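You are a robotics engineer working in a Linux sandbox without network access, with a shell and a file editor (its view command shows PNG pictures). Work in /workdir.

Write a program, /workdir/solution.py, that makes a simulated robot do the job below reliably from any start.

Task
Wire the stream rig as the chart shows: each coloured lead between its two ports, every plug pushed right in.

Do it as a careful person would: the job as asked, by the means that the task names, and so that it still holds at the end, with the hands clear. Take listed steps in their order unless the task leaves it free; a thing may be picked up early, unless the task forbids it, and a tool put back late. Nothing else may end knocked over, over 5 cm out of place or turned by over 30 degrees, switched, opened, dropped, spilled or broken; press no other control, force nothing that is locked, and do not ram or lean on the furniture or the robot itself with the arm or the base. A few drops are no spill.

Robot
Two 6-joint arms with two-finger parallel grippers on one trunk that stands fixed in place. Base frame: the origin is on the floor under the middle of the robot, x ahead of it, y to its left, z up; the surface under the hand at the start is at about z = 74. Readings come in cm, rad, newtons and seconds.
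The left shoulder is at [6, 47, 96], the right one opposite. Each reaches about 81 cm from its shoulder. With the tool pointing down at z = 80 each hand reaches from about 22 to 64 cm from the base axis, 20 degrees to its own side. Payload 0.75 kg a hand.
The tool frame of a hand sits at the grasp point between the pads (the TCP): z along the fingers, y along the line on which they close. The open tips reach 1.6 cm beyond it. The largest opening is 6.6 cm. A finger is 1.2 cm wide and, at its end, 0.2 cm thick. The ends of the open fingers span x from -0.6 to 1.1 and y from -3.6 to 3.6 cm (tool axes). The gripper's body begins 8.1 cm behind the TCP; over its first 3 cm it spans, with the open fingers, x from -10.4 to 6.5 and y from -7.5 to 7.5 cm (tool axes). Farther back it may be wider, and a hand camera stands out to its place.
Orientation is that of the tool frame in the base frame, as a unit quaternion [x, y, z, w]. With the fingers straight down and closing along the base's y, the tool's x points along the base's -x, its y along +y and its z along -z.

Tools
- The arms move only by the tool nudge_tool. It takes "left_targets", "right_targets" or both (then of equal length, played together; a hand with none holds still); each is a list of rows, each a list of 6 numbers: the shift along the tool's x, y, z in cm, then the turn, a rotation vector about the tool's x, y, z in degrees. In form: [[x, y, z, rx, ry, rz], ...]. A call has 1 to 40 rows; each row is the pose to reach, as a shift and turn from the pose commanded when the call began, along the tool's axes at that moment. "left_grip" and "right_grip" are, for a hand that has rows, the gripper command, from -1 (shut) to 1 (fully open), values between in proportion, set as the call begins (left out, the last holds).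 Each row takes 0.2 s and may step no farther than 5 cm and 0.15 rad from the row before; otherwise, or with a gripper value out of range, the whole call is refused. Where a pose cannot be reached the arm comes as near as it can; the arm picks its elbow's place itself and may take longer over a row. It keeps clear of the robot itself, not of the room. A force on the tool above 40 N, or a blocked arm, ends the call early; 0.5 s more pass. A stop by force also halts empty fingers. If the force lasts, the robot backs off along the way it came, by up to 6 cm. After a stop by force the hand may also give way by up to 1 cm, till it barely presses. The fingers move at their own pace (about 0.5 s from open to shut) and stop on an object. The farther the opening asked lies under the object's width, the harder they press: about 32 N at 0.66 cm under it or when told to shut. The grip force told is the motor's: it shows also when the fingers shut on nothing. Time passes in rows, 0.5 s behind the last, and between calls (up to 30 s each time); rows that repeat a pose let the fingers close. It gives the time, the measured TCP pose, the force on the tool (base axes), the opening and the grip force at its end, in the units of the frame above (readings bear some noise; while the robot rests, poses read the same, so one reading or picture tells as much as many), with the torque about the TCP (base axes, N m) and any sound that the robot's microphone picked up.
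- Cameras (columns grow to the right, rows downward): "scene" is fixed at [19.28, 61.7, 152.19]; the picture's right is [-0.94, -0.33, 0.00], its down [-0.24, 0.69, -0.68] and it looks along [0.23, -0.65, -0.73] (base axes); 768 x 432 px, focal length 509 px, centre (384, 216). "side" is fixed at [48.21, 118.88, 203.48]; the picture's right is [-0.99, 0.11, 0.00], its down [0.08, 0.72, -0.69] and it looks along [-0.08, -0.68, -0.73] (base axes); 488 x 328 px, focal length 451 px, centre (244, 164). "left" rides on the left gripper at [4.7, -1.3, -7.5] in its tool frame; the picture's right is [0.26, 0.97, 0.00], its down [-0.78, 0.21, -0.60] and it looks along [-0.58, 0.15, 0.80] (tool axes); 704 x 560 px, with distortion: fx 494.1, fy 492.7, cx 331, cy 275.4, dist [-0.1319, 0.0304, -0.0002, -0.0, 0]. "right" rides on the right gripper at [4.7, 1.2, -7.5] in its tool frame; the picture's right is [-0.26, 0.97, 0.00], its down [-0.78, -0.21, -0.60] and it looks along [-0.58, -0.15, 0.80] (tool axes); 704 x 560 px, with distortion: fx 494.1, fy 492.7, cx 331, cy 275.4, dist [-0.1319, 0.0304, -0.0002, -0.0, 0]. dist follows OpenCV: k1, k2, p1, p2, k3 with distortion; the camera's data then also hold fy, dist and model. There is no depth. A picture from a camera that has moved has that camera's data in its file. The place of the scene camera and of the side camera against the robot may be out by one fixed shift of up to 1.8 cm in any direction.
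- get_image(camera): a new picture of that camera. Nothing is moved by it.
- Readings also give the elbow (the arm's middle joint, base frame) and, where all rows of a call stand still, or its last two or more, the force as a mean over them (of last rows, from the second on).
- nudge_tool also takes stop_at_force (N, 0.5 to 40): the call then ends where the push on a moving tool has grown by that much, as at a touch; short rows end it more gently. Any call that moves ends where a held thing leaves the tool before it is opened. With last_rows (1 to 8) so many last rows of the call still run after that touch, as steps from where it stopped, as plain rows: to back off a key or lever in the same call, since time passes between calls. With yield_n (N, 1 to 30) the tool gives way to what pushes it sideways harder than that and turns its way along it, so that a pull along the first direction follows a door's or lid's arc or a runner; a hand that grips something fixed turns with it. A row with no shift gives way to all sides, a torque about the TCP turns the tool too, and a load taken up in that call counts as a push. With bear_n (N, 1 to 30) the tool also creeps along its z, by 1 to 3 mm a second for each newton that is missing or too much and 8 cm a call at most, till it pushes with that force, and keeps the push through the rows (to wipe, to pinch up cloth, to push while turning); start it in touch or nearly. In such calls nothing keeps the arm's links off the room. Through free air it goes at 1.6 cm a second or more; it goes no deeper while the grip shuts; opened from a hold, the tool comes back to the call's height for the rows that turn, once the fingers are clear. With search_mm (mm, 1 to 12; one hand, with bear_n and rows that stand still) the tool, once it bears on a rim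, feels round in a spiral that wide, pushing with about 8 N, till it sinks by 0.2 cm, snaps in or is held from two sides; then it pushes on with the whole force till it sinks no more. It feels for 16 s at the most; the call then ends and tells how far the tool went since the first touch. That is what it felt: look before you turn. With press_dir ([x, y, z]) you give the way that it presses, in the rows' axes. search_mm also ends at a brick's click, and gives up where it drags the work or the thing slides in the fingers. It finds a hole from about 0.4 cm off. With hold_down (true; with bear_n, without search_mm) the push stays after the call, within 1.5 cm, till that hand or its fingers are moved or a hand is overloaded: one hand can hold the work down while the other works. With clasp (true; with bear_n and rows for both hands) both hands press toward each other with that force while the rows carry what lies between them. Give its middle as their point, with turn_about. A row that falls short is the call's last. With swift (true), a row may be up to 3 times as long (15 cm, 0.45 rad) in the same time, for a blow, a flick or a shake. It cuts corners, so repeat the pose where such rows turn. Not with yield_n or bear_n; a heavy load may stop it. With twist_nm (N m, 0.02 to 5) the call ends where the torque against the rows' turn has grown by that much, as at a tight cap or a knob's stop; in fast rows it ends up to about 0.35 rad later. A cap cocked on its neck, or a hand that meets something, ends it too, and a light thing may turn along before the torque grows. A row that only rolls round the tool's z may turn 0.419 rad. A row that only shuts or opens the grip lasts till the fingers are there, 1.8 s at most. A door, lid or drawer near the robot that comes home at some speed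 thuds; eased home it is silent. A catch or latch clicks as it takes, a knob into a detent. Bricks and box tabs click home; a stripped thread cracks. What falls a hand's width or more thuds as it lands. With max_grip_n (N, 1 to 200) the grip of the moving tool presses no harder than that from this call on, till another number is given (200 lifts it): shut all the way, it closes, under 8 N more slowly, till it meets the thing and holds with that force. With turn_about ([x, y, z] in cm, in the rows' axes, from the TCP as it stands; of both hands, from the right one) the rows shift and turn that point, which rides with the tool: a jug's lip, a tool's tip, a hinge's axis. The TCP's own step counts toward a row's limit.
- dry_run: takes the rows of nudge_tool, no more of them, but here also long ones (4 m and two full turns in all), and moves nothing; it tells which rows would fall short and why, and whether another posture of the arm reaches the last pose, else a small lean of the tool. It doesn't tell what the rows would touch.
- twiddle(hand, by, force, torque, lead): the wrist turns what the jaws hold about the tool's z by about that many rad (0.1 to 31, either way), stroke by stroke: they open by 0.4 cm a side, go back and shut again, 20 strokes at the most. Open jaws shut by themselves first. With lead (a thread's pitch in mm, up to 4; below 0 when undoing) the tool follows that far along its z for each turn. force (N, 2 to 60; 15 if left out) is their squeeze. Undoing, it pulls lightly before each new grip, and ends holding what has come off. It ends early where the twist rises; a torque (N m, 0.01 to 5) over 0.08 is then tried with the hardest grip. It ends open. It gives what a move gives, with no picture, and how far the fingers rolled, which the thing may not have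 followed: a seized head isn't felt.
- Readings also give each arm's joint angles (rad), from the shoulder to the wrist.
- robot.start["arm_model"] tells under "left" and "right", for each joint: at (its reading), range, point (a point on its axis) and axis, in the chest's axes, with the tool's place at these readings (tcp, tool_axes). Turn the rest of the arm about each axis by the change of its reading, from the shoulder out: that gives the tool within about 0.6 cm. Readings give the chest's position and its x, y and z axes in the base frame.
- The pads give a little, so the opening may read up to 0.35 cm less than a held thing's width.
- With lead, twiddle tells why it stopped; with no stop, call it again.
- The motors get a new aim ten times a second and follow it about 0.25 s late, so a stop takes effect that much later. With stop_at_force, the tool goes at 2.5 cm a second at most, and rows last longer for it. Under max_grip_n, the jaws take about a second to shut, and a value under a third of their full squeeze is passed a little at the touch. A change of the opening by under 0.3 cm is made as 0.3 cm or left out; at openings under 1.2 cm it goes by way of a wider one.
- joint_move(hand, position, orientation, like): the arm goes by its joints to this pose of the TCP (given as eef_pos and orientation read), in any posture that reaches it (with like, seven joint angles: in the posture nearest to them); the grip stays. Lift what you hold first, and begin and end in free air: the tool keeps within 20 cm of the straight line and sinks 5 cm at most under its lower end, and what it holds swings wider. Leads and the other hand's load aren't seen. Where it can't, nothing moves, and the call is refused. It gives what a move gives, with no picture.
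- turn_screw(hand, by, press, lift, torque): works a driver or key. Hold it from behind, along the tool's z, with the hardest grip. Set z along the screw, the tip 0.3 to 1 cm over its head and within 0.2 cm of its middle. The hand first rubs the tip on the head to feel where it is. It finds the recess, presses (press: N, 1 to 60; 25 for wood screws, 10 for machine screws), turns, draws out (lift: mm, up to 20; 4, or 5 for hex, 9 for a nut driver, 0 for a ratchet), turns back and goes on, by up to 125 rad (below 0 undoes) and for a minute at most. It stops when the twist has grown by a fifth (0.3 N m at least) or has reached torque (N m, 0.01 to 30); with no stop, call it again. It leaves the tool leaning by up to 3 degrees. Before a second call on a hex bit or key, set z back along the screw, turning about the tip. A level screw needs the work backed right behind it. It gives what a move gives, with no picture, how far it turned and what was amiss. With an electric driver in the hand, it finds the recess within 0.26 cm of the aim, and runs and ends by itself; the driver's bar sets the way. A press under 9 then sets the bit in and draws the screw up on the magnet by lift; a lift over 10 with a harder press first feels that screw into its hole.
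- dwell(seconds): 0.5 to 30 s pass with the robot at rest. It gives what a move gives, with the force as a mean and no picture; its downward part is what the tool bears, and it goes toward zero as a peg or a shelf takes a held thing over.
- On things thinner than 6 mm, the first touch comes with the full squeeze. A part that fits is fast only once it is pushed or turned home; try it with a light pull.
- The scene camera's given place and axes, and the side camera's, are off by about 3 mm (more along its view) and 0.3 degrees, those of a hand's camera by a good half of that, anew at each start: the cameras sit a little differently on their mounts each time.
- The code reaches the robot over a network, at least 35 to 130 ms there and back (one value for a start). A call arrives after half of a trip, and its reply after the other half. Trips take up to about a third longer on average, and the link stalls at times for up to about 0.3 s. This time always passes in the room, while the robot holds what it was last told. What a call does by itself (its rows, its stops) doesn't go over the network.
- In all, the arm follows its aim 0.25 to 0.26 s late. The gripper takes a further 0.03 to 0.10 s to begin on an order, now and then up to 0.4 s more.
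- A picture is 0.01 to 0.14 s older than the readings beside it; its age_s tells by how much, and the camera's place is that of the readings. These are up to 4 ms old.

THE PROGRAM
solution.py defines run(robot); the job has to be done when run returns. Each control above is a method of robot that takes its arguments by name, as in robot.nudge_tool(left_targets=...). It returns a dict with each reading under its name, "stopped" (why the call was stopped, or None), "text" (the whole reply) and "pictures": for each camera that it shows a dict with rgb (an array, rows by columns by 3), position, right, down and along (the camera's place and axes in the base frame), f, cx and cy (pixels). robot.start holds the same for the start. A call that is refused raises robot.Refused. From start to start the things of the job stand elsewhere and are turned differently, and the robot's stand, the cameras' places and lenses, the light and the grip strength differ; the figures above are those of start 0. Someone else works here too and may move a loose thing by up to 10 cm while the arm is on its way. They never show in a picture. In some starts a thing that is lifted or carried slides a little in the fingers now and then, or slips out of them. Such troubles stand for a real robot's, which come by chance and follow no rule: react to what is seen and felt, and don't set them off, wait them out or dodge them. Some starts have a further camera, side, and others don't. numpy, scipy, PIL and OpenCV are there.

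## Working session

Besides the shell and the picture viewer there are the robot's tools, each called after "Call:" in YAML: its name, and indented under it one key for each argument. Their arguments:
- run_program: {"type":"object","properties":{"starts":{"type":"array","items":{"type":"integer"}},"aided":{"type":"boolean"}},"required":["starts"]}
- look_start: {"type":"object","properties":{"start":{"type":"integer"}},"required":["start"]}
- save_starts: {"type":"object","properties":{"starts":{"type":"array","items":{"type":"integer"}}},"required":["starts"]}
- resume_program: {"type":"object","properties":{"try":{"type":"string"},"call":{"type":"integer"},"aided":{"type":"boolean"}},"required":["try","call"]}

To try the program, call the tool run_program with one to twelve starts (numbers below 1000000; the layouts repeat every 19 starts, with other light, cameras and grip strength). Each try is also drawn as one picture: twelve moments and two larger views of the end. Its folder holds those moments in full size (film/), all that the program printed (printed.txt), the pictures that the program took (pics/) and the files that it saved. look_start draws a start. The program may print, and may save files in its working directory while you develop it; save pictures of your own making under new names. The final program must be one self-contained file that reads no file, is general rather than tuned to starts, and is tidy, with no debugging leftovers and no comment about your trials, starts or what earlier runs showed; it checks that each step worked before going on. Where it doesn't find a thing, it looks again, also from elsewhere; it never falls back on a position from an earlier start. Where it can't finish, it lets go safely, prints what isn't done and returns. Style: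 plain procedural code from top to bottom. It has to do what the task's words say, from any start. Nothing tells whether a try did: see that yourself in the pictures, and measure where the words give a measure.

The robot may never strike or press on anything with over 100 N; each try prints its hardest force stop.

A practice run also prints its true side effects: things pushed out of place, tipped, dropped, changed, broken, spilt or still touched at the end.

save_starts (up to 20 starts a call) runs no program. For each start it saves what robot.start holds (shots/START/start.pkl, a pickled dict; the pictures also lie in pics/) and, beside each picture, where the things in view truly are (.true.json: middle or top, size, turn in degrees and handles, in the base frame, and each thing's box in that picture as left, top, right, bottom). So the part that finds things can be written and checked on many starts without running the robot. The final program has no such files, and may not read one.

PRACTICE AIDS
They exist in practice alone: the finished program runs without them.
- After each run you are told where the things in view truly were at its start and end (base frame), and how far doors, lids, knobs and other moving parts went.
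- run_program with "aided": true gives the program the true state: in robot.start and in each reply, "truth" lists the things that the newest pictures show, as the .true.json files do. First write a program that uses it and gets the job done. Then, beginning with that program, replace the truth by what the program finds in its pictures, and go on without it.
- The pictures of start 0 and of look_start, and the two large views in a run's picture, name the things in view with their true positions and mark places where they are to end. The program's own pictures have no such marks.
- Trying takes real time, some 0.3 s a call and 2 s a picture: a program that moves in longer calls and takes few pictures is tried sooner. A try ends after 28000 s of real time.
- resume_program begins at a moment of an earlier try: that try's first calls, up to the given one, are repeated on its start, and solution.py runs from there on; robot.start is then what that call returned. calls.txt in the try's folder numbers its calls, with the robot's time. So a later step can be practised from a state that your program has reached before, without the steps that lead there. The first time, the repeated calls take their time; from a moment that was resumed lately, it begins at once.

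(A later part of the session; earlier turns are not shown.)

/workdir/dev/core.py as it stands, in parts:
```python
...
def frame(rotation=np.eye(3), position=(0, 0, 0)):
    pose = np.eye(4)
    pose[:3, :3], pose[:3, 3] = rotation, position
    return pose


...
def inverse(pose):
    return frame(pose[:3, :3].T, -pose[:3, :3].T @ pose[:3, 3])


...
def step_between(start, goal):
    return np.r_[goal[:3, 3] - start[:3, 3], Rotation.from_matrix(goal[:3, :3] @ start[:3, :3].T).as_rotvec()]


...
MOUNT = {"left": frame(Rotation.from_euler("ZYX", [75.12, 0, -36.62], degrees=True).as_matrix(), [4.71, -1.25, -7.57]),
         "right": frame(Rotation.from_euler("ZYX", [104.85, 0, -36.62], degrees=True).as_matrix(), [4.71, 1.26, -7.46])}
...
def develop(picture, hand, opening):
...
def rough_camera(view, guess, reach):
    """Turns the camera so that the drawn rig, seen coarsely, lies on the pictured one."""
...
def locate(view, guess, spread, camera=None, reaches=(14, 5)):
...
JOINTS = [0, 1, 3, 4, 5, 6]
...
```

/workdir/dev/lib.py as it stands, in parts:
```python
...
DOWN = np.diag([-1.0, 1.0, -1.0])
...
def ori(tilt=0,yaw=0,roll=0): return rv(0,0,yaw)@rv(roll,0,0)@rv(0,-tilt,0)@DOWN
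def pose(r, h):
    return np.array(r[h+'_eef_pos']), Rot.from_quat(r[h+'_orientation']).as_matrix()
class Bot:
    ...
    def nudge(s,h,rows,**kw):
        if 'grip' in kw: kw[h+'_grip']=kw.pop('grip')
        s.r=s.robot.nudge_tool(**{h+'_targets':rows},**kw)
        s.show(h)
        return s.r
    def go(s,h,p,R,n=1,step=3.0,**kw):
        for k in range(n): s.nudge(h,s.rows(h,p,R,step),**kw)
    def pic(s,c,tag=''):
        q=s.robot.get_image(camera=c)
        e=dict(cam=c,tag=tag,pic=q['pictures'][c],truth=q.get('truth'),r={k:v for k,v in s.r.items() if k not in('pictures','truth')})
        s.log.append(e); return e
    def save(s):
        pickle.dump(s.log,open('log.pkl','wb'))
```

```bash
cd /workdir; cat > solution.py <<'E'
import sys; sys.path.insert(0,'/workdir/dev')
from lib import *
np.set_printoptions(precision=2,suppress=True,linewidth=200)
def run(robot):
    b=Bot(robot); b.show=lambda *a:None
    b.go('right',[28,-35,100],DOWN); b.go('left',[28,35,100],DOWN)
    rng=np.random.default_rng(1)
    for h,s in (('left',1),('right',-1)):
        for y,t in ((34,5),(28,10),(22,15),(16,25),(10,35),(4,45),(-2,50),(4,35),(12,45),(20,25),(28,0),(18,5),(8,30)):
            for k in range(2):
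                p=[rng.uniform(33,42),s*y,rng.uniform(84,90)]; R=ori(t,s*rng.uniform(-25,10) if y<25 else 0)
                b.go(h,p,R,n=1); b.nudge(h,[[0]*6]); b.pic(h,'cal')
        if h=='left':
            for P,t in (([43,8,84],40),([43,30,84],10)):
                R=ori(t); b.go(h,P,R,n=2); p0,R0=pose(b.r,h); c=np.zeros(3)
                def st(d,rows=None):
                    nonlocal c
                    d=np.array(d,float); c=c+d
                    rr=[list(R.T@(d+np.array(o)))+[0,0,0] for o in (rows or [[0,0,0]])]
                    b.nudge(h,rr); p,R1=pose(b.r,h)
                    print('cmd',c,'got',p-p0,'err',p-p0-c,'rot',np.degrees(Rot.from_matrix(R1@R0.T).as_rotvec()),'F',np.array(b.r[h+'_contact_force']))
                for ax in (1,2):
                    print('axis',ax)
                    for sg in [1]*4+[-1]*8+[1]*4: st(np.eye(3)[ax]*0.1*sg)
                print('dither')
                for k in range(8): st(rng.uniform(-.2,.2,3),[np.array([1,1,1])*a for a in(.6,-.5,.4,-.3,.2,-.1,0)])
                print('reapproach')
                for k in range(8): st(rng.uniform(-.2,.2,3),[[-1.5,0,0],[-1.5,0,0],[-1,0,0],[-.5,0,0],[0,0,0]])
                print('rest')
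                for k in range(3): st([0,0,0],[[0,0,0]]*4)
        b.go(h,[28,35*s,100],DOWN)
    b.save()
E
```

```text
(no output)
```

Call:
run_program:
  starts: [4,8]

```text
start 4: the program ran to its end; ended at 237 s after 266 calls; force stops 0; side effects: none; picture: runs/005_start4/film.png
truly, at the start (base frame, cm): blue lead middle [39.7, 26.7, 74.5]; blue plug middle [47.6, 26.3, 74.7], turned -75.0 degrees; blue plug middle [48.9, 21.3, 74.7], turned -76.0 degrees; red lead middle [31.1, 28.1, 74.3]; red plug middle [40.9, 24.6, 74.5], turned -125.0 degrees; red plug middle [37.9, 20.3, 74.5], turned -125.0 degrees; black lead middle [35.6, 8.4, 74.3]; black plug middle [44.3, 13.8, 74.6], turned -73.0 degrees; black plug middle [45.8, 8.8, 74.6], turned -73.0 degrees; purple lead middle [34.4, 0.5, 74.4]; purple plug middle [44.8, 2.0, 74.5], turned -95.0 degrees; purple plug middle [44.1, -3.2, 74.6], turned -96.0 degrees; yellow lead middle [41.4, -2.0, 74.3]; yellow plug middle [51.6, 0.4, 74.7], turned -91.0 degrees; yellow plug middle [51.5, -4.8, 74.7], turned -91.0 degrees; orange lead middle [39.2, -19.0, 74.3]
truly, at the end (base frame, cm): blue lead middle [39.7, 26.7, 74.5]; blue plug middle [47.6, 26.3, 74.7], turned -75.0 degrees; blue plug middle [48.9, 21.3, 74.7], turned -76.0 degrees; red lead middle [31.1, 28.1, 74.3]; red plug middle [40.9, 24.6, 74.5], turned -125.0 degrees; red plug middle [37.9, 20.3, 74.5], turned -125.0 degrees; black lead middle [35.6, 8.4, 74.3]; black plug middle [44.3, 13.8, 74.6], turned -73.0 degrees; black plug middle [45.8, 8.8, 74.6], turned -73.0 degrees; purple lead middle [34.4, 0.5, 74.4]; purple plug middle [44.8, 2.0, 74.5], turned -95.0 degrees; purple plug middle [44.1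, -3.2, 74.6], turned -96.0 degrees; yellow lead middle [41.4, -2.0, 74.3]; yellow plug middle [51.6, 0.4, 74.7], turned -91.0 degrees; yellow plug middle [51.5, -4.8, 74.7], turned -91.0 degrees; orange lead middle [39.2, -19.0, 74.3]
 0.  -0.  -0.2] got [-0.04  0.07  0.34] err [-0.04  0.07  0.54] rot [-0.34 -0.34 -0.03] F [ 0.6 -1.2 -0.4]
cmd [ 0.  -0.  -0.1] got [-0.05  0.08  0.34] err [-0.05  0.08  0.44] rot [-0.34 -0.34 -0.03] F [ 0.5 -1.  -0.3]
cmd [ 0. -0. -0.] got [-0.07  0.1   0.36] err [-0.07  0.1   0.36] rot [-0.24 -0.23  0.1 ] F [ 0.7 -0.7 -1.9]
dither
cmd [0.03 0.14 0.09] got [-0.22  0.33  0.27] err [-0.25  0.19  0.18] rot [-0.12  0.24  0.1 ] F [ 0.3 -0.1 -1.2]
cmd [-0.02  0.12  0.04] got [-0.22  0.34  0.24] err [-0.2   0.22  0.2 ] rot [-0.12  0.11  0.1 ] F [ 3.1 -1.2 -1. ]
cmd [-0.18 -0.   -0.05] got [-0.33  0.21  0.22] err [-0.15  0.21  0.27] rot [-0.12  0.    0.1 ] F [ 1.5 -0.5 -1.6]
cmd [-0.25 -0.08 -0.02] got [-0.4   0.12  0.21] err [-0.15  0.2   0.23] rot [-0.13  0.11  0.22] F [ 3.8 -1.3 -2.1]
cmd [-0.06  0.03  0.1 ] got [-0.3   0.29  0.3 ] err [-0.24  0.26  0.2 ] rot [-0.12  0.24  0.1 ] F [ 2.7 -0.7 -2.1]
cmd [0.04 0.07 0.27] got [-0.09  0.36  0.49] err [-0.13  0.29  0.22] rot [-0.12  0.11  0.1 ] F [ 3.9 -1.4 -1.3]
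cmd [0.12 0.07 0.1 ] got [0.01 0.2  0.53] err [-0.11  0.13  0.43] rot [-0.24 -0.11  0.09] F [ 0.5 -1.1  0. ]
cmd [ 0.11 -0.04 -0.05] got [0.09 0.1  0.58] err [-0.02  0.14  0.63] rot [-0.47 -0.46  0.08] F [ 0.9  0.5 -0.5]
reapproach
cmd [ 0.12  0.07 -0.13] got [-0.1   0.22  0.55] err [-0.22  0.15  0.68] rot [-0.34 -0.46 -0.03] F [-5.6  2.4  1. ]
cmd [ 0.22  0.08 -0.27] got [-0.03  0.29  0.44] err [-0.25  0.21  0.71] rot [-0.34 -0.46 -0.03] F [-5.7  2.2  0. ]
cmd [ 0.41  0.04 -0.35] got [0.16 0.18 0.36] err [-0.25  0.14  0.71] rot [-0.35 -0.57  0.09] F [-5.7  2.1  0.3]
cmd [ 0.55 -0.11 -0.26] got [0.28 0.11 0.49] err [-0.27  0.22  0.75] rot [-0.35 -0.57  0.09] F [-4.   3.   0.2]
cmd [ 0.42 -0.15 -0.37] got [ 0.17 -0.02  0.37] err [-0.25  0.13  0.74] rot [-0.35 -0.57  0.09] F [-5.2  2.8  0.1]
cmd [ 0.56 -0.2  -0.18] got [ 0.24 -0.06  0.52] err [-0.32  0.14  0.7 ] rot [-0.35 -0.57  0.09] F [-4.5  2.1  0.3]
cmd [ 0.61 -0.12 -0.17] got [0.3  0.05 0.56] err [-0.31  0.17  0.73] rot [-0.35 -0.57  0.09] F [-6.1  1.8  0.3]
cmd [ 0.53 -0.16  0.01] got [0.28 0.02 0.73] err [-0.25  0.18  0.72] rot [-0.35 -0.46  0.09] F [-6.1  2.2  0.3]
rest
cmd [ 0.53 -0.16  0.01] got [0.3  0.01 0.73] err [-0.23  0.17  0.72] rot [-0.35 -0.46  0.09] F [-4.   1.7  0.7]
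cmd [ 0.53 -0.16  0.01] got [0.32 0.01 0.74] err [-0.21  0.17  0.73] rot [-0.35 -0.46  0.09] F [-3.8  2.   0.1]
cmd [ 0.53 -0.16  0.01] got [0.36 0.   0.76] err [-0.17  0.16  0.75] rot [-0.35 -0.46  0.09] F [-3.9  1.6  1.1]

start 8: the program ran to its end; ended at 240 s after 266 calls; force stops 0; side effects: none; picture: runs/005_start8/film.png
truly, at the start (base frame, cm): blue lead middle [35.4, 29.9, 74.3]; blue plug middle [46.1, 29.6, 74.7], turned -106.0 degrees; blue plug middle [44.7, 24.6, 74.7], turned -106.0 degrees; red lead middle [34.2, 11.9, 74.3]; red plug middle [43.3, 16.7, 74.5], turned -75.0 degrees; red plug middle [44.6, 11.7, 74.5], turned -75.0 degrees; black lead middle [26.0, 2.8, 74.4]; black plug middle [34.9, 8.2, 74.6], turned -72.0 degrees; black plug middle [35.9, 3.5, 74.7], turned -70.0 degrees; purple lead middle [36.0, 3.6, 74.3]; purple plug middle [46.0, 6.7, 74.5], turned -87.0 degrees; purple plug middle [46.2, 1.5, 74.5], turned -87.0 degrees; yellow lead middle [33.9, -16.7, 74.3]; yellow plug middle [42.2, -10.3, 74.7], turned -66.0 degrees; yellow plug middle [44.3, -15.1, 74.7], turned -66.0 degrees; orange lead middle [31.6, -24.3, 74.3]
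truly, at the end (base frame, cm): blue lead middle [35.4, 29.9, 74.3]; blue plug middle [46.1, 29.6, 74.7], turned -106.0 degrees; blue plug middle [44.7, 24.6, 74.7], turned -106.0 degrees; red lead middle [34.2, 11.9, 74.3]; red plug middle [43.3, 16.7, 74.5], turned -75.0 degrees; red plug middle [44.6, 11.7, 74.5], turned -75.0 degrees; black lead middle [26.0, 2.8, 74.4]; black plug middle [34.9, 8.2, 74.6], turned -72.0 degrees; black plug middle [35.9, 3.5, 74.7], turned -70.0 degrees; purple lead middle [36.0, 3.6, 74.3]; purple plug middle [46.0, 6.7, 74.5], turned -87.0 degrees; purple plug middle [46.2, 1.5, 74.5], turned -87.0 degrees; yellow lead middle [33.9, -16.7, 74.3]; yellow plug middle [42.2, -10.3, 74.7], turned -66.0 degrees; yellow plug middle [44.3, -15.1, 74.7], turned -66.0 degrees; orange lead middle [31.6, -24.3, 74.3]
 -0.1]
cmd [ 0.  -0.  -0.2] got [-0.07  0.01  0.39] err [-0.07  0.01  0.59] rot [-0.1  -0.34 -0.12] F [ 0.4 -0.6 -1.2]
cmd [ 0.  -0.  -0.1] got [-0.1   0.04  0.39] err [-0.1   0.04  0.49] rot [ 0.01 -0.23 -0.11] F [ 0.2 -0.2 -0.8]
cmd [ 0. -0. -0.] got [-0.15  0.06  0.4 ] err [-0.15  0.06  0.4 ] rot [ 0.01 -0.11 -0.11] F [-0.1 -0.6 -0.5]
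dither
cmd [0.03 0.14 0.09] got [-0.1   0.25  0.48] err [-0.13  0.11  0.39] rot [0.11 0.01 0.01] F [ 4.4 -1.9 -2. ]
cmd [-0.02  0.12  0.04] got [-0.24  0.43  0.32] err [-0.22  0.31  0.28] rot [ 0.24  0.12 -0.09] F [ 0.7 -1.  -2.8]
cmd [-0.18 -0.   -0.05] got [-0.33  0.26  0.31] err [-0.15  0.26  0.36] rot [0.11 0.01 0.01] F [ 2.7 -1.4 -1. ]
cmd [-0.25 -0.08 -0.02] got [-0.41  0.08  0.31] err [-0.16  0.16  0.33] rot [ 0.24  0.01 -0.09] F [ 0.9 -0.7 -2.4]
cmd [-0.06  0.03  0.1 ] got [-0.17  0.21  0.55] err [-0.11  0.18  0.45] rot [0.11 0.01 0.01] F [-1.   0.7 -1.6]
cmd [0.04 0.07 0.27] got [0.06 0.2  0.7 ] err [0.02 0.13 0.43] rot [ 0.   -0.11  0.  ] F [ 4.7 -1.8 -1.1]
cmd [0.12 0.07 0.1 ] got [0.05 0.25 0.63] err [-0.07  0.18  0.53] rot [ 0.01 -0.34 -0.11] F [ 2.  -1.4  0.5]
cmd [ 0.11 -0.04 -0.05] got [0.02 0.09 0.61] err [-0.09  0.13  0.66] rot [-0.12 -0.46  0.1 ] F [-2.3  2.2 -0.8]
reapproach
cmd [ 0.12  0.07 -0.13] got [-0.1   0.24  0.61] err [-0.22  0.17  0.74] rot [-0.1  -0.46 -0.12] F [-6.   1.7  0.7]
cmd [ 0.22  0.08 -0.27] got [-0.08  0.2   0.51] err [-0.3   0.12  0.78] rot [-0.1  -0.46 -0.12] F [-5.6  2.5 -0.2]
cmd [ 0.41  0.04 -0.35] got [0.17 0.23 0.34] err [-0.24  0.19  0.69] rot [ 0.01 -0.46 -0.11] F [-6.4  2.8 -0.1]
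cmd [ 0.55 -0.11 -0.26] got [ 0.25 -0.08  0.5 ] err [-0.3   0.03  0.76] rot [ 0.01 -0.46 -0.11] F [-5.4  2.3  1.1]
cmd [ 0.42 -0.15 -0.37] got [ 0.15 -0.09  0.41] err [-0.27  0.06  0.78] rot [ 0.01 -0.46 -0.11] F [-6.1  1.3 -0.6]
cmd [ 0.56 -0.2  -0.18] got [ 0.17 -0.02  0.59] err [-0.39  0.18  0.77] rot [ 0.01 -0.46 -0.11] F [-6.   2.9  0.3]
cmd [ 0.61 -0.12 -0.17] got [0.31 0.07 0.45] err [-0.3   0.19  0.62] rot [ 0.01 -0.46 -0.11] F [-6.4  2.3  0.3]
cmd [ 0.53 -0.16  0.01] got [0.17 0.08 0.79] err [-0.36  0.24  0.78] rot [-0.1  -0.46 -0.12] F [-5.4  2.3  0.6]
rest
cmd [ 0.53 -0.16  0.01] got [0.21 0.07 0.8 ] err [-0.32  0.23  0.79] rot [-0.1  -0.46 -0.12] F [-5.3  2.9  0.3]
cmd [ 0.53 -0.16  0.01] got [0.23 0.07 0.82] err [-0.3   0.23  0.81] rot [-0.1  -0.46 -0.12] F [-4.   2.1  1.3]
cmd [ 0.53 -0.16  0.01] got [0.26 0.06 0.83] err [-0.27  0.22  0.82] rot [-0.1  -0.57 -0.12] F [-5.3  3.3  0.4]
```

```bash
cd /workdir; head -56 runs/005_start4/printed.txt; cat > dev/t_cal.py <<'E'
import sys,pickle,time; sys.path.insert(0,'/workdir/dev')
from core import *
np.set_printoptions(precision=2,suppress=True,linewidth=200)
for run,s,rig in(('005_start4',4,[53.5,0,74]),('005_start8',8,[49.5,-2,74])):
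    L=pickle.load(open(f'runs/{run}/log.pkl','rb')); out=[]
    for e in L:
        h=e['cam']; v=develop(e['pic'],h,6.6); g=inverse(frame(np.eye(3),rig))@v['read']
        c,sc=rough_camera(v,g,100)
        cam,ev,ms=locate(v,c,np.diag([3,3,3,.1,.1,.1])**2,reaches=(20,10,4))
        q=np.array(e['r'][h+'_joint angles'])[JOINTS]
        d=step_between(g@inverse(MOUNT[h]),cam@inverse(MOUNT[h]))
        sd=np.sqrt(np.diag(np.linalg.inv(ev+1e-9*np.eye(6))))
        print(h,len(ms),'%.2f'%np.median(ms),q,d[:3],np.degrees(d[3:]),sd[:3].max().round(3))
        out.append((h,q,v['read'],cam,ev,len(ms)))
    pickle.dump(out,open(f'dev/cal{s}.pkl','wb'))
E
python3 dev/t_cal.py
```

```text
axis 1
cmd [0.  0.1 0. ] got [-0.07  0.13 -0.11] err [-0.07  0.03 -0.11] rot [ 0.25  0.15 -0.03] F [ 0.6 -1.4  2. ]
cmd [0.  0.2 0. ] got [-0.13  0.26 -0.27] err [-0.13  0.06 -0.27] rot [0.47 0.15 0.05] F [ 0.8 -2.1  1.4]
cmd [0.  0.3 0. ] got [-0.16  0.29 -0.31] err [-0.16 -0.01 -0.31] rot [ 0.51  0.25 -0.05] F [ 1.2 -3.5 -0.3]
cmd [0.  0.4 0. ] got [-0.22  0.38 -0.49] err [-0.22 -0.02 -0.49] rot [ 0.55  0.36 -0.16] F [ 1.5 -4.  -0.2]
cmd [0.  0.3 0. ] got [-0.22  0.39 -0.5 ] err [-0.22  0.09 -0.5 ] rot [ 0.55  0.36 -0.16] F [ 0.1 -0.1 -0.7]
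cmd [0.  0.2 0. ] got [-0.22  0.39 -0.5 ] err [-0.22  0.19 -0.5 ] rot [ 0.55  0.36 -0.16] F [-1.4  2.   1. ]
cmd [0.  0.1 0. ] got [-0.21  0.36 -0.48] err [-0.21  0.26 -0.48] rot [ 0.66  0.36 -0.12] F [-3.   4.6  0.8]
cmd [0. 0. 0.] got [-0.16  0.29 -0.37] err [-0.16  0.29 -0.37] rot [ 0.4   0.25 -0.09] F [-2.8  5.2  2.1]
cmd [ 0.  -0.1  0. ] got [-0.1   0.18 -0.23] err [-0.1   0.28 -0.23] rot [ 0.25  0.15 -0.03] F [-2.6  5.6  1.5]
cmd [ 0.  -0.2  0. ] got [-0.08  0.07 -0.28] err [-0.08  0.27 -0.28] rot [0.36 0.15 0.01] F [-3.2  5.7  1.9]
cmd [ 0.  -0.3  0. ] got [-0.07  0.01 -0.23] err [-0.07  0.31 -0.23] rot [0.36 0.15 0.01] F [-3.   5.8  1.2]
cmd [ 0.  -0.4  0. ] got [-0.04 -0.08 -0.24] err [-0.04  0.32 -0.24] rot [0.36 0.15 0.01] F [-2.3  5.8  1.6]
cmd [ 0.  -0.3  0. ] got [-0.04 -0.09 -0.24] err [-0.04  0.21 -0.24] rot [0.36 0.15 0.01] F [-1.6  2.7  1.2]
cmd [ 0.  -0.2  0. ] got [-0.04 -0.09 -0.25] err [-0.04  0.11 -0.25] rot [0.36 0.15 0.01] F [-0.3 -0.2  0.7]
cmd [ 0.  -0.1  0. ] got [-0.05 -0.09 -0.26] err [-0.05  0.01 -0.26] rot [0.36 0.15 0.01] F [0.3 0.1 1.8]
cmd [ 0. -0.  0.] got [-0.1  -0.03 -0.34] err [-0.1  -0.03 -0.34] rot [0.47 0.25 0.05] F [ 2.2 -2.   1.3]
axis 2
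cmd [ 0.  -0.   0.1] got [-0.11 -0.01 -0.35] err [-0.11 -0.01 -0.45] rot [0.47 0.25 0.05] F [ 1.6 -3.2  0.5]
cmd [ 0.  -0.   0.2] got [-0.12 -0.01 -0.36] err [-0.12 -0.01 -0.56] rot [0.58 0.25 0.09] F [-0.1 -1.8 -0.3]
cmd [ 0.  -0.   0.3] got [-0.12  0.   -0.36] err [-0.12  0.   -0.66] rot [ 0.51  0.25 -0.05] F [ 0.7 -1.  -1.1]
cmd [ 0.  -0.   0.4] got [-0.18  0.06 -0.42] err [-0.18  0.06 -0.82] rot [ 0.66  0.47 -0.12] F [ 1.6 -0.6 -2.2]
cmd [ 0.  -0.   0.3] got [-0.19  0.07 -0.42] err [-0.19  0.07 -0.72] rot [ 0.66  0.47 -0.12] F [ 2.4 -3.1 -1.7]
cmd [ 0.  -0.   0.2] got [-0.19  0.08 -0.42] err [-0.19  0.08 -0.62] rot [0.73 0.47 0.03] F [ 2.5 -2.7  0.7]
cmd [ 0.  -0.   0.1] got [-0.17  0.08 -0.41] err [-0.17  0.08 -0.51] rot [ 0.62  0.47 -0.01] F [ 0.1 -2.   0.8]
cmd [ 0. -0.  0.] got [-0.15  0.08 -0.4 ] err [-0.15  0.08 -0.4 ] rot [ 0.51  0.36 -0.05] F [ 0.7 -2.4  0.3]
cmd [ 0.  -0.  -0.1] got [-0.14  0.06 -0.4 ] err [-0.14  0.06 -0.3 ] rot [0.54 0.25 0.2 ] F [ 0.1 -1.4  0.8]
cmd [ 0.  -0.  -0.2] got [-0.13  0.05 -0.4 ] err [-0.13  0.05 -0.2 ] rot [0.47 0.25 0.05] F [-0.4 -1.8  1.7]
cmd [ 0.  -0.  -0.3] got [-0.1   0.02 -0.41] err [-0.1   0.02 -0.11] rot [0.43 0.15 0.16] F [-0.4  0.4  2. ]
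cmd [ 0.  -0.  -0.4] got [-0.09  0.   -0.42] err [-0.09  0.   -0.02] rot [0.32 0.15 0.12] F [-1.7  0.4  2.8]
cmd [ 0.  -0.  -0.3] got [-0.1   0.   -0.43] err [-0.1   0.   -0.13] rot [0.32 0.15 0.12] F [ 0.9 -0.7  2.7]
cmd [ 0.  -0.  -0.2] got [-0.1   0.01 -0.44] err [-0.1   0.01 -0.24] rot [0.32 0.15 0.12] F [ 0.4 -0.9  1.5]
cmd [ 0.  -0.  -0.1] got [-0.1   0.01 -0.46] err [-0.1   0.01 -0.36] rot [0.32 0.15 0.12] F [-1.   0.8 -0.1]
cmd [ 0. -0. -0.] got [-0.12  0.04 -0.46] err [-0.12  0.04 -0.46] rot [0.36 0.25 0.01] F [-0.8  1.6 -0.1]
dither
cmd [ 0.16 -0.03  0.04] got [-0.07  0.13 -0.52] err [-0.23  0.16 -0.56] rot [0.73 0.47 0.03] F [-1.4  3.   0.2]
cmd [-0.03  0.04  0.2 ] got [-0.18  0.13 -0.55] err [-0.15  0.09 -0.75] rot [0.58 0.62 0.09] F [ 0.1  0.1 -0.5]
cmd [0.1  0.19 0.27] got [-0.11  0.34 -0.62] err [-0.21  0.15 -0.89] rot [0.94 0.62 0.11] F [ 2.2 -2.8 -1.3]
cmd [-0.    0.3   0.15] got [-0.2   0.49 -0.82] err [-0.2   0.19 -0.97] rot [ 0.98  0.62 -0.  ] F [ 1.6 -3.4 -1.1]
cmd [0.13 0.13 0.28] got [-0.18  0.46 -0.71] err [-0.31  0.33 -0.99] rot [1.2  0.72 0.08] F [-1.4  0.3 -0.8]
cmd [-0.01  0.08  0.21] got [-0.29  0.31 -0.65] err [-0.28  0.23 -0.86] rot [0.94 0.62 0.11] F [-0.4  0.  -1.6]
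cmd [ 0.07 -0.05  0.17] got [-0.2   0.18 -0.49] err [-0.27  0.23 -0.66] rot [0.72 0.51 0.03] F [-0.8  2.8 -0.1]
cmd [-0.13 -0.15  0.14] got [-0.32  0.08 -0.47] err [-0.19  0.23 -0.61] rot [0.58 0.47 0.09] F [-1.6  1.9  0. ]
reapproach
cmd [-0.28 -0.1   0.09] got [-0.64  0.23 -0.62] err [-0.36  0.33 -0.71] rot [ 0.98  0.62 -0.  ] F [-3.   3.  -0.1]
cmd [-0.19 -0.03  0.06] got [-0.5   0.27 -0.58] err [-0.31  0.3  -0.64] rot [0.94 0.47 0.11] F [-2.5  2.5  1.1]
cmd [-0.05  0.02  0.18] got [-0.38  0.37 -0.53] err [-0.33  0.35 -0.71] rot [1.05 0.47 0.15] F [-2.6  3.6  0. ]
cmd [-0.11  0.04  0.06] got [-0.38  0.41 -0.59] err [-0.27  0.37 -0.65] rot [1.01 0.47 0.25] F [-2.4  3.8 -0.1]
cmd [ 0.09 -0.07 -0.03] got [-0.22  0.18 -0.34] err [-0.31  0.25 -0.31] rot [0.68 0.25 0.13] F [-2.1  4.8  1.7]
cmd [-0.08 -0.16  0.07] got [-0.34  0.11 -0.34] err [-0.26  0.27 -0.41] rot [0.68 0.25 0.13] F [-2.7  4.5  1.7]
cmd [-0.   -0.31  0.02] got [-0.21 -0.12 -0.14] err [-0.21  0.19 -0.16] rot [0.47 0.15 0.05] F [-2.7  5.3  2.3]
cmd [-0.03 -0.25  0.  ] got [-0.35  0.01 -0.33] err [-0.32  0.26 -0.33] rot [0.68 0.25 0.13] F [-3.1  4.6  1.1]
rest
cmd [-0.03 -0.25  0.  ] got [-0.34 -0.03 -0.33] err [-0.31  0.22 -0.33] rot [0.58 0.25 0.09] F [-3.   4.3  1.7]
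cmd [-0.03 -0.25  0.  ] got [-0.32 -0.05 -0.34] err [-0.29  0.2  -0.34] rot [0.58 0.25 0.09] F [-3.1  3.4  2. ]
cmd [-0.03 -0.25  0.  ] got [-0.31 -0.06 -0.33] err [-0.28  0.19 -0.33] rot [0.54 0.25 0.2 ] F [-2.3  3.1  0.4]
left 34 0.20 [ 0.41  0.04  2.1  -0.04  0.93  0.43] [-0.25 -1.85 -0.44] [-2.96  2.48  7.51] 0.091
left 35 0.19 [ 0.45 -0.03  2.2  -0.05  0.9   0.48] [-0.28 -1.86 -0.45] [-2.79  2.51  7.63] 0.095
left 49 0.21 [ 0.63  0.09  2.15 -0.16  0.76  0.73] [-0.23 -1.57 -0.51] [-2.62  2.64  7.91] 0.064
left 47 0.27 [ 0.55  0.22  1.99 -0.13  0.79  0.63] [-0.22 -1.56 -0.5 ] [-2.87  2.64  7.73] 0.053
left 58 0.24 [ 0.74  0.28  1.99 -0.28  0.69  0.98] [-0.14 -1.28 -0.53] [-2.59  2.7   7.98] 0.045
left 58 0.23 [ 0.76  0.27  1.99 -0.28  0.74  0.99] [-0.18 -1.32 -0.56] [-2.54  2.63  7.97] 0.049
left 50 0.20 [ 0.91  0.23  2.03 -0.45  0.56  0.91] [ 0.16 -1.05 -0.62] [-2.87  3.49  7.76] 0.07
left 49 0.20 [ 0.91  0.26  2.02 -0.5   0.55  1.02] [ 0.16 -0.96 -0.59] [-2.88  3.29  7.78] 0.064
left 34 0.23 [ 1.    0.45  1.79 -0.81  0.65  1.47] [ 0.37 -0.7  -0.72] [-3.51  2.94  7.57] 0.075
left 44 0.27 [ 0.99  0.44  1.64 -0.71  0.84  1.42] [ 0.16 -0.79 -0.8 ] [-3.75  2.85  7.1 ] 0.061
left 39 0.23 [ 1.11  0.5   1.75 -1.15  0.58  1.69] [ 0.84 -0.57 -0.63] [-3.88  3.47  7.29] 0.087
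left 40 0.28 [ 1.03  0.52  1.71 -1.1   0.52  1.55] [ 0.76 -0.58 -0.65] [-3.98  3.58  7.26] 0.071
left 68 0.27 [ 1.23  0.72  1.31 -1.01  0.98  1.69] [ 0.59 -0.59 -0.88] [-4.14  3.16  6.39] 0.072
left 0 nan [ 1.17  0.8   1.31 -1.07  0.86  1.73] [-0.31  1.74 -2.93] [0. 0. 0.] 31622.777
left 46 0.23 [ 1.14  0.63  1.55 -0.77  0.83  1.59] [ 0.33 -0.76 -0.68] [-3.21  2.89  7.54] 0.075
left 34 0.24 [ 1.03  0.54  1.56 -0.66  0.7   1.19] [ 0.38 -0.83 -0.73] [-3.46  3.72  7.17] 0.073
left 50 0.22 [ 1.02  0.39  1.91 -1.18  0.62  1.81] [ 0.58 -0.46 -0.67] [-4.2   2.6   7.32] 0.066
left 42 0.22 [ 1.07  0.46  1.86 -1.13  0.79  1.97] [ 0.41 -0.43 -0.72] [-4.11  1.91  7.33] 0.072
left 50 0.19 [ 0.78  0.18  2.04 -0.36  0.56  0.73] [ 0.1  -1.12 -0.62] [-3.29  3.39  7.53] 0.064
left 42 0.20 [ 0.73  0.24  2.05 -0.34  0.45  0.63] [ 0.15 -1.1  -0.6 ] [-3.29  3.44  7.66] 0.062
left 51 0.23 [0.5  0.25 1.83 0.   1.07 0.49] [-0.25 -1.87 -0.38] [-2.39  2.63  7.41] 0.056
left 51 0.27 [0.5  0.29 1.83 0.   1.   0.49] [-0.22 -1.78 -0.38] [-2.42  2.68  7.49] 0.047
left 41 0.24 [ 0.81  0.36  1.86 -0.07  0.87  0.81] [-0.18 -1.51 -0.34] [-1.76  3.1   7.8 ] 0.084
left 53 0.19 [ 0.73  0.36  1.69 -0.05  1.02  0.5 ] [-0.19 -1.59 -0.42] [-2.21  3.18  7.3 ] 0.054
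left 53 0.17 [ 1.13  0.43  1.68 -0.63  0.92  1.53] [ 0.12 -0.88 -0.7 ] [-2.98  2.97  7.35] 0.084
left 35 0.23 [ 0.97  0.54  1.61 -0.6   0.72  1.24] [ 0.23 -0.88 -0.69] [-3.27  3.29  7.51] 0.069
right 28 0.18 [ 0.44 -0.04  2.18 -0.04  0.92  0.46] [-0.1  -1.75 -0.15] [ 0.83 -2.3   0.14] 0.113
right 19 0.15 [ 0.38  0.17  2.08 -0.04  0.83  0.41] [-0.07 -1.77 -0.19] [ 0.66 -2.39  0.16] 0.116
right 32 0.21 [ 0.57  0.18  2.05 -0.14  0.78  0.66] [-0.2  -1.56 -0.1 ] [ 1.29 -2.05  0.31] 0.076
right 36 0.19 [ 0.61  0.14  2.1  -0.15  0.77  0.72] [-0.23 -1.52 -0.06] [ 1.38 -1.98  0.34] 0.077
right 47 0.16 [ 0.87  0.13  2.1  -0.32  0.79  1.23] [-0.47 -1.25 -0.05] [ 1.87 -1.29  0.51] 0.086
right 56 0.20 [ 0.79  0.13  2.05 -0.23  0.76  0.78] [-0.37 -1.4   0.05] [ 1.78 -1.58  0.54] 0.076
right 59 0.18 [ 0.91  0.15  2.04 -0.35  0.59  0.74] [-0.53 -1.28  0.14] [ 2.09 -1.23  0.82] 0.092
right 53 0.19 [ 0.92  0.16  1.99 -0.42  0.67  0.93] [-0.62 -1.24  0.11] [ 2.02 -1.12  0.87] 0.084
right 45 0.27 [ 1.02  0.47  1.67 -0.74  0.84  1.54] [-0.83 -1.15 -0.09] [ 1.96 -0.47  1.31] 0.062
right 43 0.23 [ 1.05  0.47  1.72 -0.78  0.81  1.59] [-0.9  -1.17 -0.08] [ 1.99 -0.18  1.46] 0.077
right 44 0.20 [ 1.25  0.48  1.78 -1.09  0.76  1.83] [-1.21 -1.17 -0.19] [1.61 0.66 1.68] 0.113
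right 36 0.21 [ 1.14  0.53  1.77 -1.19  0.6   1.78] [-1.27 -1.23 -0.22] [1.55 0.68 1.78] 0.093
right 53 0.25 [ 1.24  0.8   1.25 -0.99  1.07  1.78] [-1.02 -1.15 -0.13] [1.69 0.21 1.74] 0.085
right 76 0.25 [ 1.24  0.77  1.24 -0.97  1.07  1.71] [-0.99 -1.14 -0.11] [1.68 0.05 1.71] 0.071
right 43 0.23 [ 1.12  0.61  1.47 -0.72  0.92  1.58] [-0.85 -1.15 -0.05] [ 1.98 -0.38  1.36] 0.079
right 57 0.22 [ 1.19  0.61  1.49 -0.73  0.99  1.74] [-0.92 -1.14 -0.1 ] [ 2.02 -0.2   1.39] 0.082
right 51 0.21 [ 1.08  0.35  1.96 -1.13  0.7   1.82] [-1.13 -1.16 -0.19] [1.67 0.64 1.65] 0.076
right 43 0.19 [ 1.01  0.37  2.06 -1.5   0.47  2.02] [-1.38 -1.34 -0.36] [1.23 1.23 1.76] 0.081
right 47 0.23 [ 0.76  0.21  2.07 -0.35  0.51  0.69] [-0.5  -1.33  0.16] [ 1.89 -1.38  0.73] 0.071
right 44 0.26 [ 0.76  0.29  1.97 -0.5   0.56  1.02] [-0.61 -1.27  0.09] [ 1.92 -1.16  0.98] 0.057
right 39 0.19 [ 0.59  0.13  2.05 -0.    0.96  0.59] [-0.14 -1.62 -0.16] [ 1.09 -2.17  0.04] 0.081
right 38 0.24 [0.58 0.2  2.06 0.   0.88 0.58] [-0.17 -1.64 -0.17] [ 1.09 -2.17  0.11] 0.068
right 70 0.24 [ 0.83  0.29  1.93 -0.05  0.85  0.55] [-0.28 -1.39 -0.09] [ 1.65 -1.78  0.12] 0.057
right 58 0.25 [ 0.77  0.36  1.75 -0.08  0.98  0.95] [-0.3  -1.47 -0.12] [ 1.53 -1.86  0.12] 0.058
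right 41 0.27 [ 0.98  0.5   1.53 -0.56  0.88  1.28] [-0.69 -1.22 -0.03] [ 1.95 -0.99  1.08] 0.061
right 55 0.24 [ 0.94  0.42  1.67 -0.42  0.65  0.8 ] [-0.62 -1.23  0.18] [ 2.02 -1.21  0.86] 0.065
left 24 0.20 [ 0.41  0.04  2.11 -0.04  0.92  0.43] [ 0.57  1.07 -0.15] [-4.24  0.75  2.85] 0.106
left 26 0.16 [ 0.45 -0.03  2.19 -0.04  0.91  0.48] [ 0.5   1.   -0.15] [-4.12  0.95  2.99] 0.111
left 37 0.23 [ 0.63  0.09  2.15 -0.15  0.76  0.73] [ 0.4   1.29 -0.12] [-3.66  1.69  3.19] 0.069
left 33 0.24 [ 0.56  0.23  1.99 -0.13  0.78  0.64] [ 0.51  1.34 -0.12] [-3.79  1.41  3.15] 0.054
left 49 0.27 [ 0.74  0.28  2.   -0.28  0.69  0.97] [ 0.41  1.52 -0.17] [-3.27  2.09  3.32] 0.04
left 49 0.27 [ 0.76  0.27  2.   -0.29  0.74  1.01] [ 0.35  1.49 -0.21] [-3.27  2.21  3.28] 0.043
left 46 0.19 [ 0.91  0.21  2.03 -0.43  0.56  0.89] [ 0.63  1.85 -0.23] [-2.85  2.51  3.23] 0.053
left 47 0.21 [ 0.91  0.26  2.03 -0.52  0.54  1.04] [ 0.6   1.93 -0.3 ] [-2.76  2.5   3.32] 0.051
left 35 0.28 [ 1.01  0.45  1.79 -0.81  0.65  1.45] [ 0.54  2.23 -0.56] [-2.33  3.16  3.07] 0.047
left 61 0.25 [ 0.99  0.45  1.64 -0.71  0.84  1.43] [ 0.37  2.04 -0.65] [-2.53  3.47  2.59] 0.04
left 50 0.26 [ 1.12  0.5   1.75 -1.16  0.58  1.71] [ 0.89  2.57 -0.67] [-1.63  3.46  3.32] 0.05
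left 47 0.30 [ 1.03  0.52  1.71 -1.09  0.51  1.54] [ 0.93  2.51 -0.55] [-2.05  3.24  3.2 ] 0.043
left 69 0.28 [ 1.23  0.72  1.32 -1.02  0.98  1.7 ] [ 0.73  2.42 -1.03] [-1.33  4.31  2.5 ] 0.046
left 30 0.28 [ 1.17  0.81  1.3  -1.07  0.87  1.72] [ 0.81  2.5  -0.95] [-1.49  4.06  2.9 ] 0.05
left 35 0.24 [ 1.14  0.62  1.55 -0.76  0.83  1.57] [ 0.53  2.14 -0.62] [-1.88  3.88  2.98] 0.067
left 42 0.29 [ 1.03  0.53  1.56 -0.67  0.69  1.21] [ 0.69  2.12 -0.46] [-2.45  3.36  2.66] 0.046
left 63 0.27 [ 1.02  0.39  1.92 -1.18  0.63  1.81] [ 0.57  2.55 -0.76] [-1.85  3.31  3.55] 0.04
left 39 0.27 [ 1.06  0.46  1.86 -1.13  0.79  1.96] [ 0.35  2.56 -0.89] [-1.75  3.48  3.51] 0.041
left 43 0.23 [ 0.77  0.19  2.03 -0.34  0.56  0.7 ] [ 0.6   1.74 -0.21] [-3.11  1.98  3.32] 0.046
left 41 0.33 [ 0.74  0.23  2.05 -0.35  0.45  0.64] [ 0.74  1.9  -0.14] [-3.04  1.72  3.54] 0.042
left 36 0.25 [0.5  0.26 1.84 0.   1.06 0.49] [0.55 1.04 0.01] [-4.4   1.31  2.66] 0.069
left 34 0.26 [0.5  0.29 1.83 0.   1.01 0.5 ] [ 0.58  1.08 -0.01] [-4.26  1.25  2.83] 0.058
left 54 0.29 [ 0.8   0.36  1.85 -0.08  0.88  0.81] [ 0.48  1.25 -0.02] [-3.45  2.31  3.14] 0.039
left 45 0.22 [ 0.73  0.36  1.69 -0.05  1.02  0.49] [ 0.53  1.2  -0.02] [-3.92  2.13  2.54] 0.047
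left 48 0.20 [ 1.13  0.43  1.68 -0.62  0.92  1.54] [ 0.3   1.97 -0.6 ] [-2.17  3.82  2.58] 0.062
left 29 0.25 [ 0.96  0.54  1.62 -0.59  0.71  1.23] [ 0.57  2.   -0.43] [-2.67  2.98  2.91] 0.042
right 31 0.17 [ 0.45 -0.04  2.17 -0.04  0.94  0.47] [ 0.8   0.94 -0.33] [ 1.14  0.43 -3.5 ] 0.094
right 28 0.30 [ 0.38  0.17  2.08 -0.05  0.81  0.41] [ 0.86  0.82 -0.36] [ 1.13  0.34 -3.54] 0.057
right 38 0.24 [ 0.57  0.18  2.05 -0.14  0.77  0.67] [ 0.84  0.84 -0.36] [ 1.09  0.48 -3.69] 0.05
right 43 0.24 [ 0.62  0.14  2.1  -0.15  0.77  0.72] [ 0.83  0.85 -0.35] [ 1.07  0.52 -3.71] 0.054
right 51 0.25 [ 0.86  0.13  2.11 -0.31  0.78  1.23] [ 0.79  0.81 -0.39] [ 1.03  0.65 -3.71] 0.066
right 50 0.24 [ 0.78  0.13  2.05 -0.22  0.77  0.76] [ 0.77  0.86 -0.3 ] [ 1.15  0.81 -3.55] 0.059
right 48 0.24 [ 0.92  0.14  2.04 -0.36  0.6   0.75] [ 0.86  0.77 -0.39] [ 1.43  1.05 -3.35] 0.065
right 43 0.27 [ 0.92  0.17  1.98 -0.41  0.67  0.93] [ 0.86  0.74 -0.38] [ 1.45  1.03 -3.35] 0.064
right 47 0.40 [ 1.02  0.47  1.67 -0.75  0.83  1.54] [ 0.88  0.57 -0.45] [ 1.7   0.82 -3.22] 0.045
right 39 0.29 [ 1.05  0.47  1.72 -0.78  0.81  1.6 ] [ 0.89  0.58 -0.47] [ 1.67  0.74 -3.28] 0.046
right 45 0.26 [ 1.25  0.48  1.78 -1.1   0.76  1.83] [ 1.01  0.51 -0.45] [ 1.77  1.18 -3.12] 0.09
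right 32 0.23 [ 1.14  0.52  1.78 -1.18  0.61  1.77] [ 1.08  0.5  -0.43] [ 1.84  1.19 -3.15] 0.072
right 48 0.30 [ 1.24  0.8   1.25 -1.    1.06  1.79] [ 0.96  0.5  -0.51] [ 1.93  1.1  -2.8 ] 0.059
right 70 0.30 [ 1.24  0.77  1.24 -0.97  1.07  1.71] [ 0.92  0.52 -0.54] [ 1.96  0.99 -2.73] 0.039
right 35 0.27 [ 1.12  0.61  1.47 -0.73  0.92  1.58] [ 0.88  0.56 -0.51] [ 1.7   0.88 -3.08] 0.062
right 43 0.30 [ 1.19  0.61  1.48 -0.72  1.    1.73] [ 0.82  0.56 -0.48] [ 1.55  0.83 -3.14] 0.063
right 63 0.27 [ 1.08  0.34  1.96 -1.13  0.7   1.82] [ 0.95  0.53 -0.41] [ 1.87  0.87 -3.27] 0.054
right 47 0.28 [ 1.01  0.37  2.06 -1.53  0.47  2.05] [ 1.09  0.5  -0.35] [ 1.92  1.09 -3.31] 0.05
right 41 0.27 [ 0.77  0.22  2.06 -0.36  0.52  0.71] [ 0.91  0.73 -0.34] [ 1.44  0.85 -3.49] 0.049
right 35 0.32 [ 0.77  0.29  1.97 -0.5   0.55  1.02] [ 0.88  0.66 -0.38] [ 1.53  0.66 -3.47] 0.042
right 48 0.22 [0.59 0.12 2.04 0.   0.99 0.59] [ 0.81  0.97 -0.29] [ 0.74  0.61 -3.63] 0.062
right 42 0.26 [0.57 0.2  2.06 0.   0.88 0.57] [ 0.82  0.92 -0.31] [ 0.73  0.54 -3.71] 0.051
right 56 0.28 [ 0.84  0.29  1.94 -0.06  0.85  0.56] [ 0.81  0.89 -0.34] [ 0.77  0.79 -3.6 ] 0.047
right 52 0.28 [ 0.77  0.37  1.74 -0.09  0.99  0.96] [ 0.76  0.86 -0.34] [ 0.81  0.72 -3.51] 0.042
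right 53 0.31 [ 0.98  0.49  1.55 -0.56  0.88  1.27] [ 0.86  0.66 -0.46] [ 1.56  0.85 -3.24] 0.042
right 43 0.34 [ 0.94  0.43  1.68 -0.44  0.64  0.82] [ 0.91  0.7  -0.42] [ 1.6   1.12 -3.27] 0.048
numpy/_core/fromnumeric.py:3860: RuntimeWarning: Mean of empty slice.
  return _methods._mean(a, axis=axis, dtype=dtype,
numpy/_core/_methods.py:144: RuntimeWarning: invalid value encountered in scalar divide
  ret = ret.dtype.type(ret / rcount)
```

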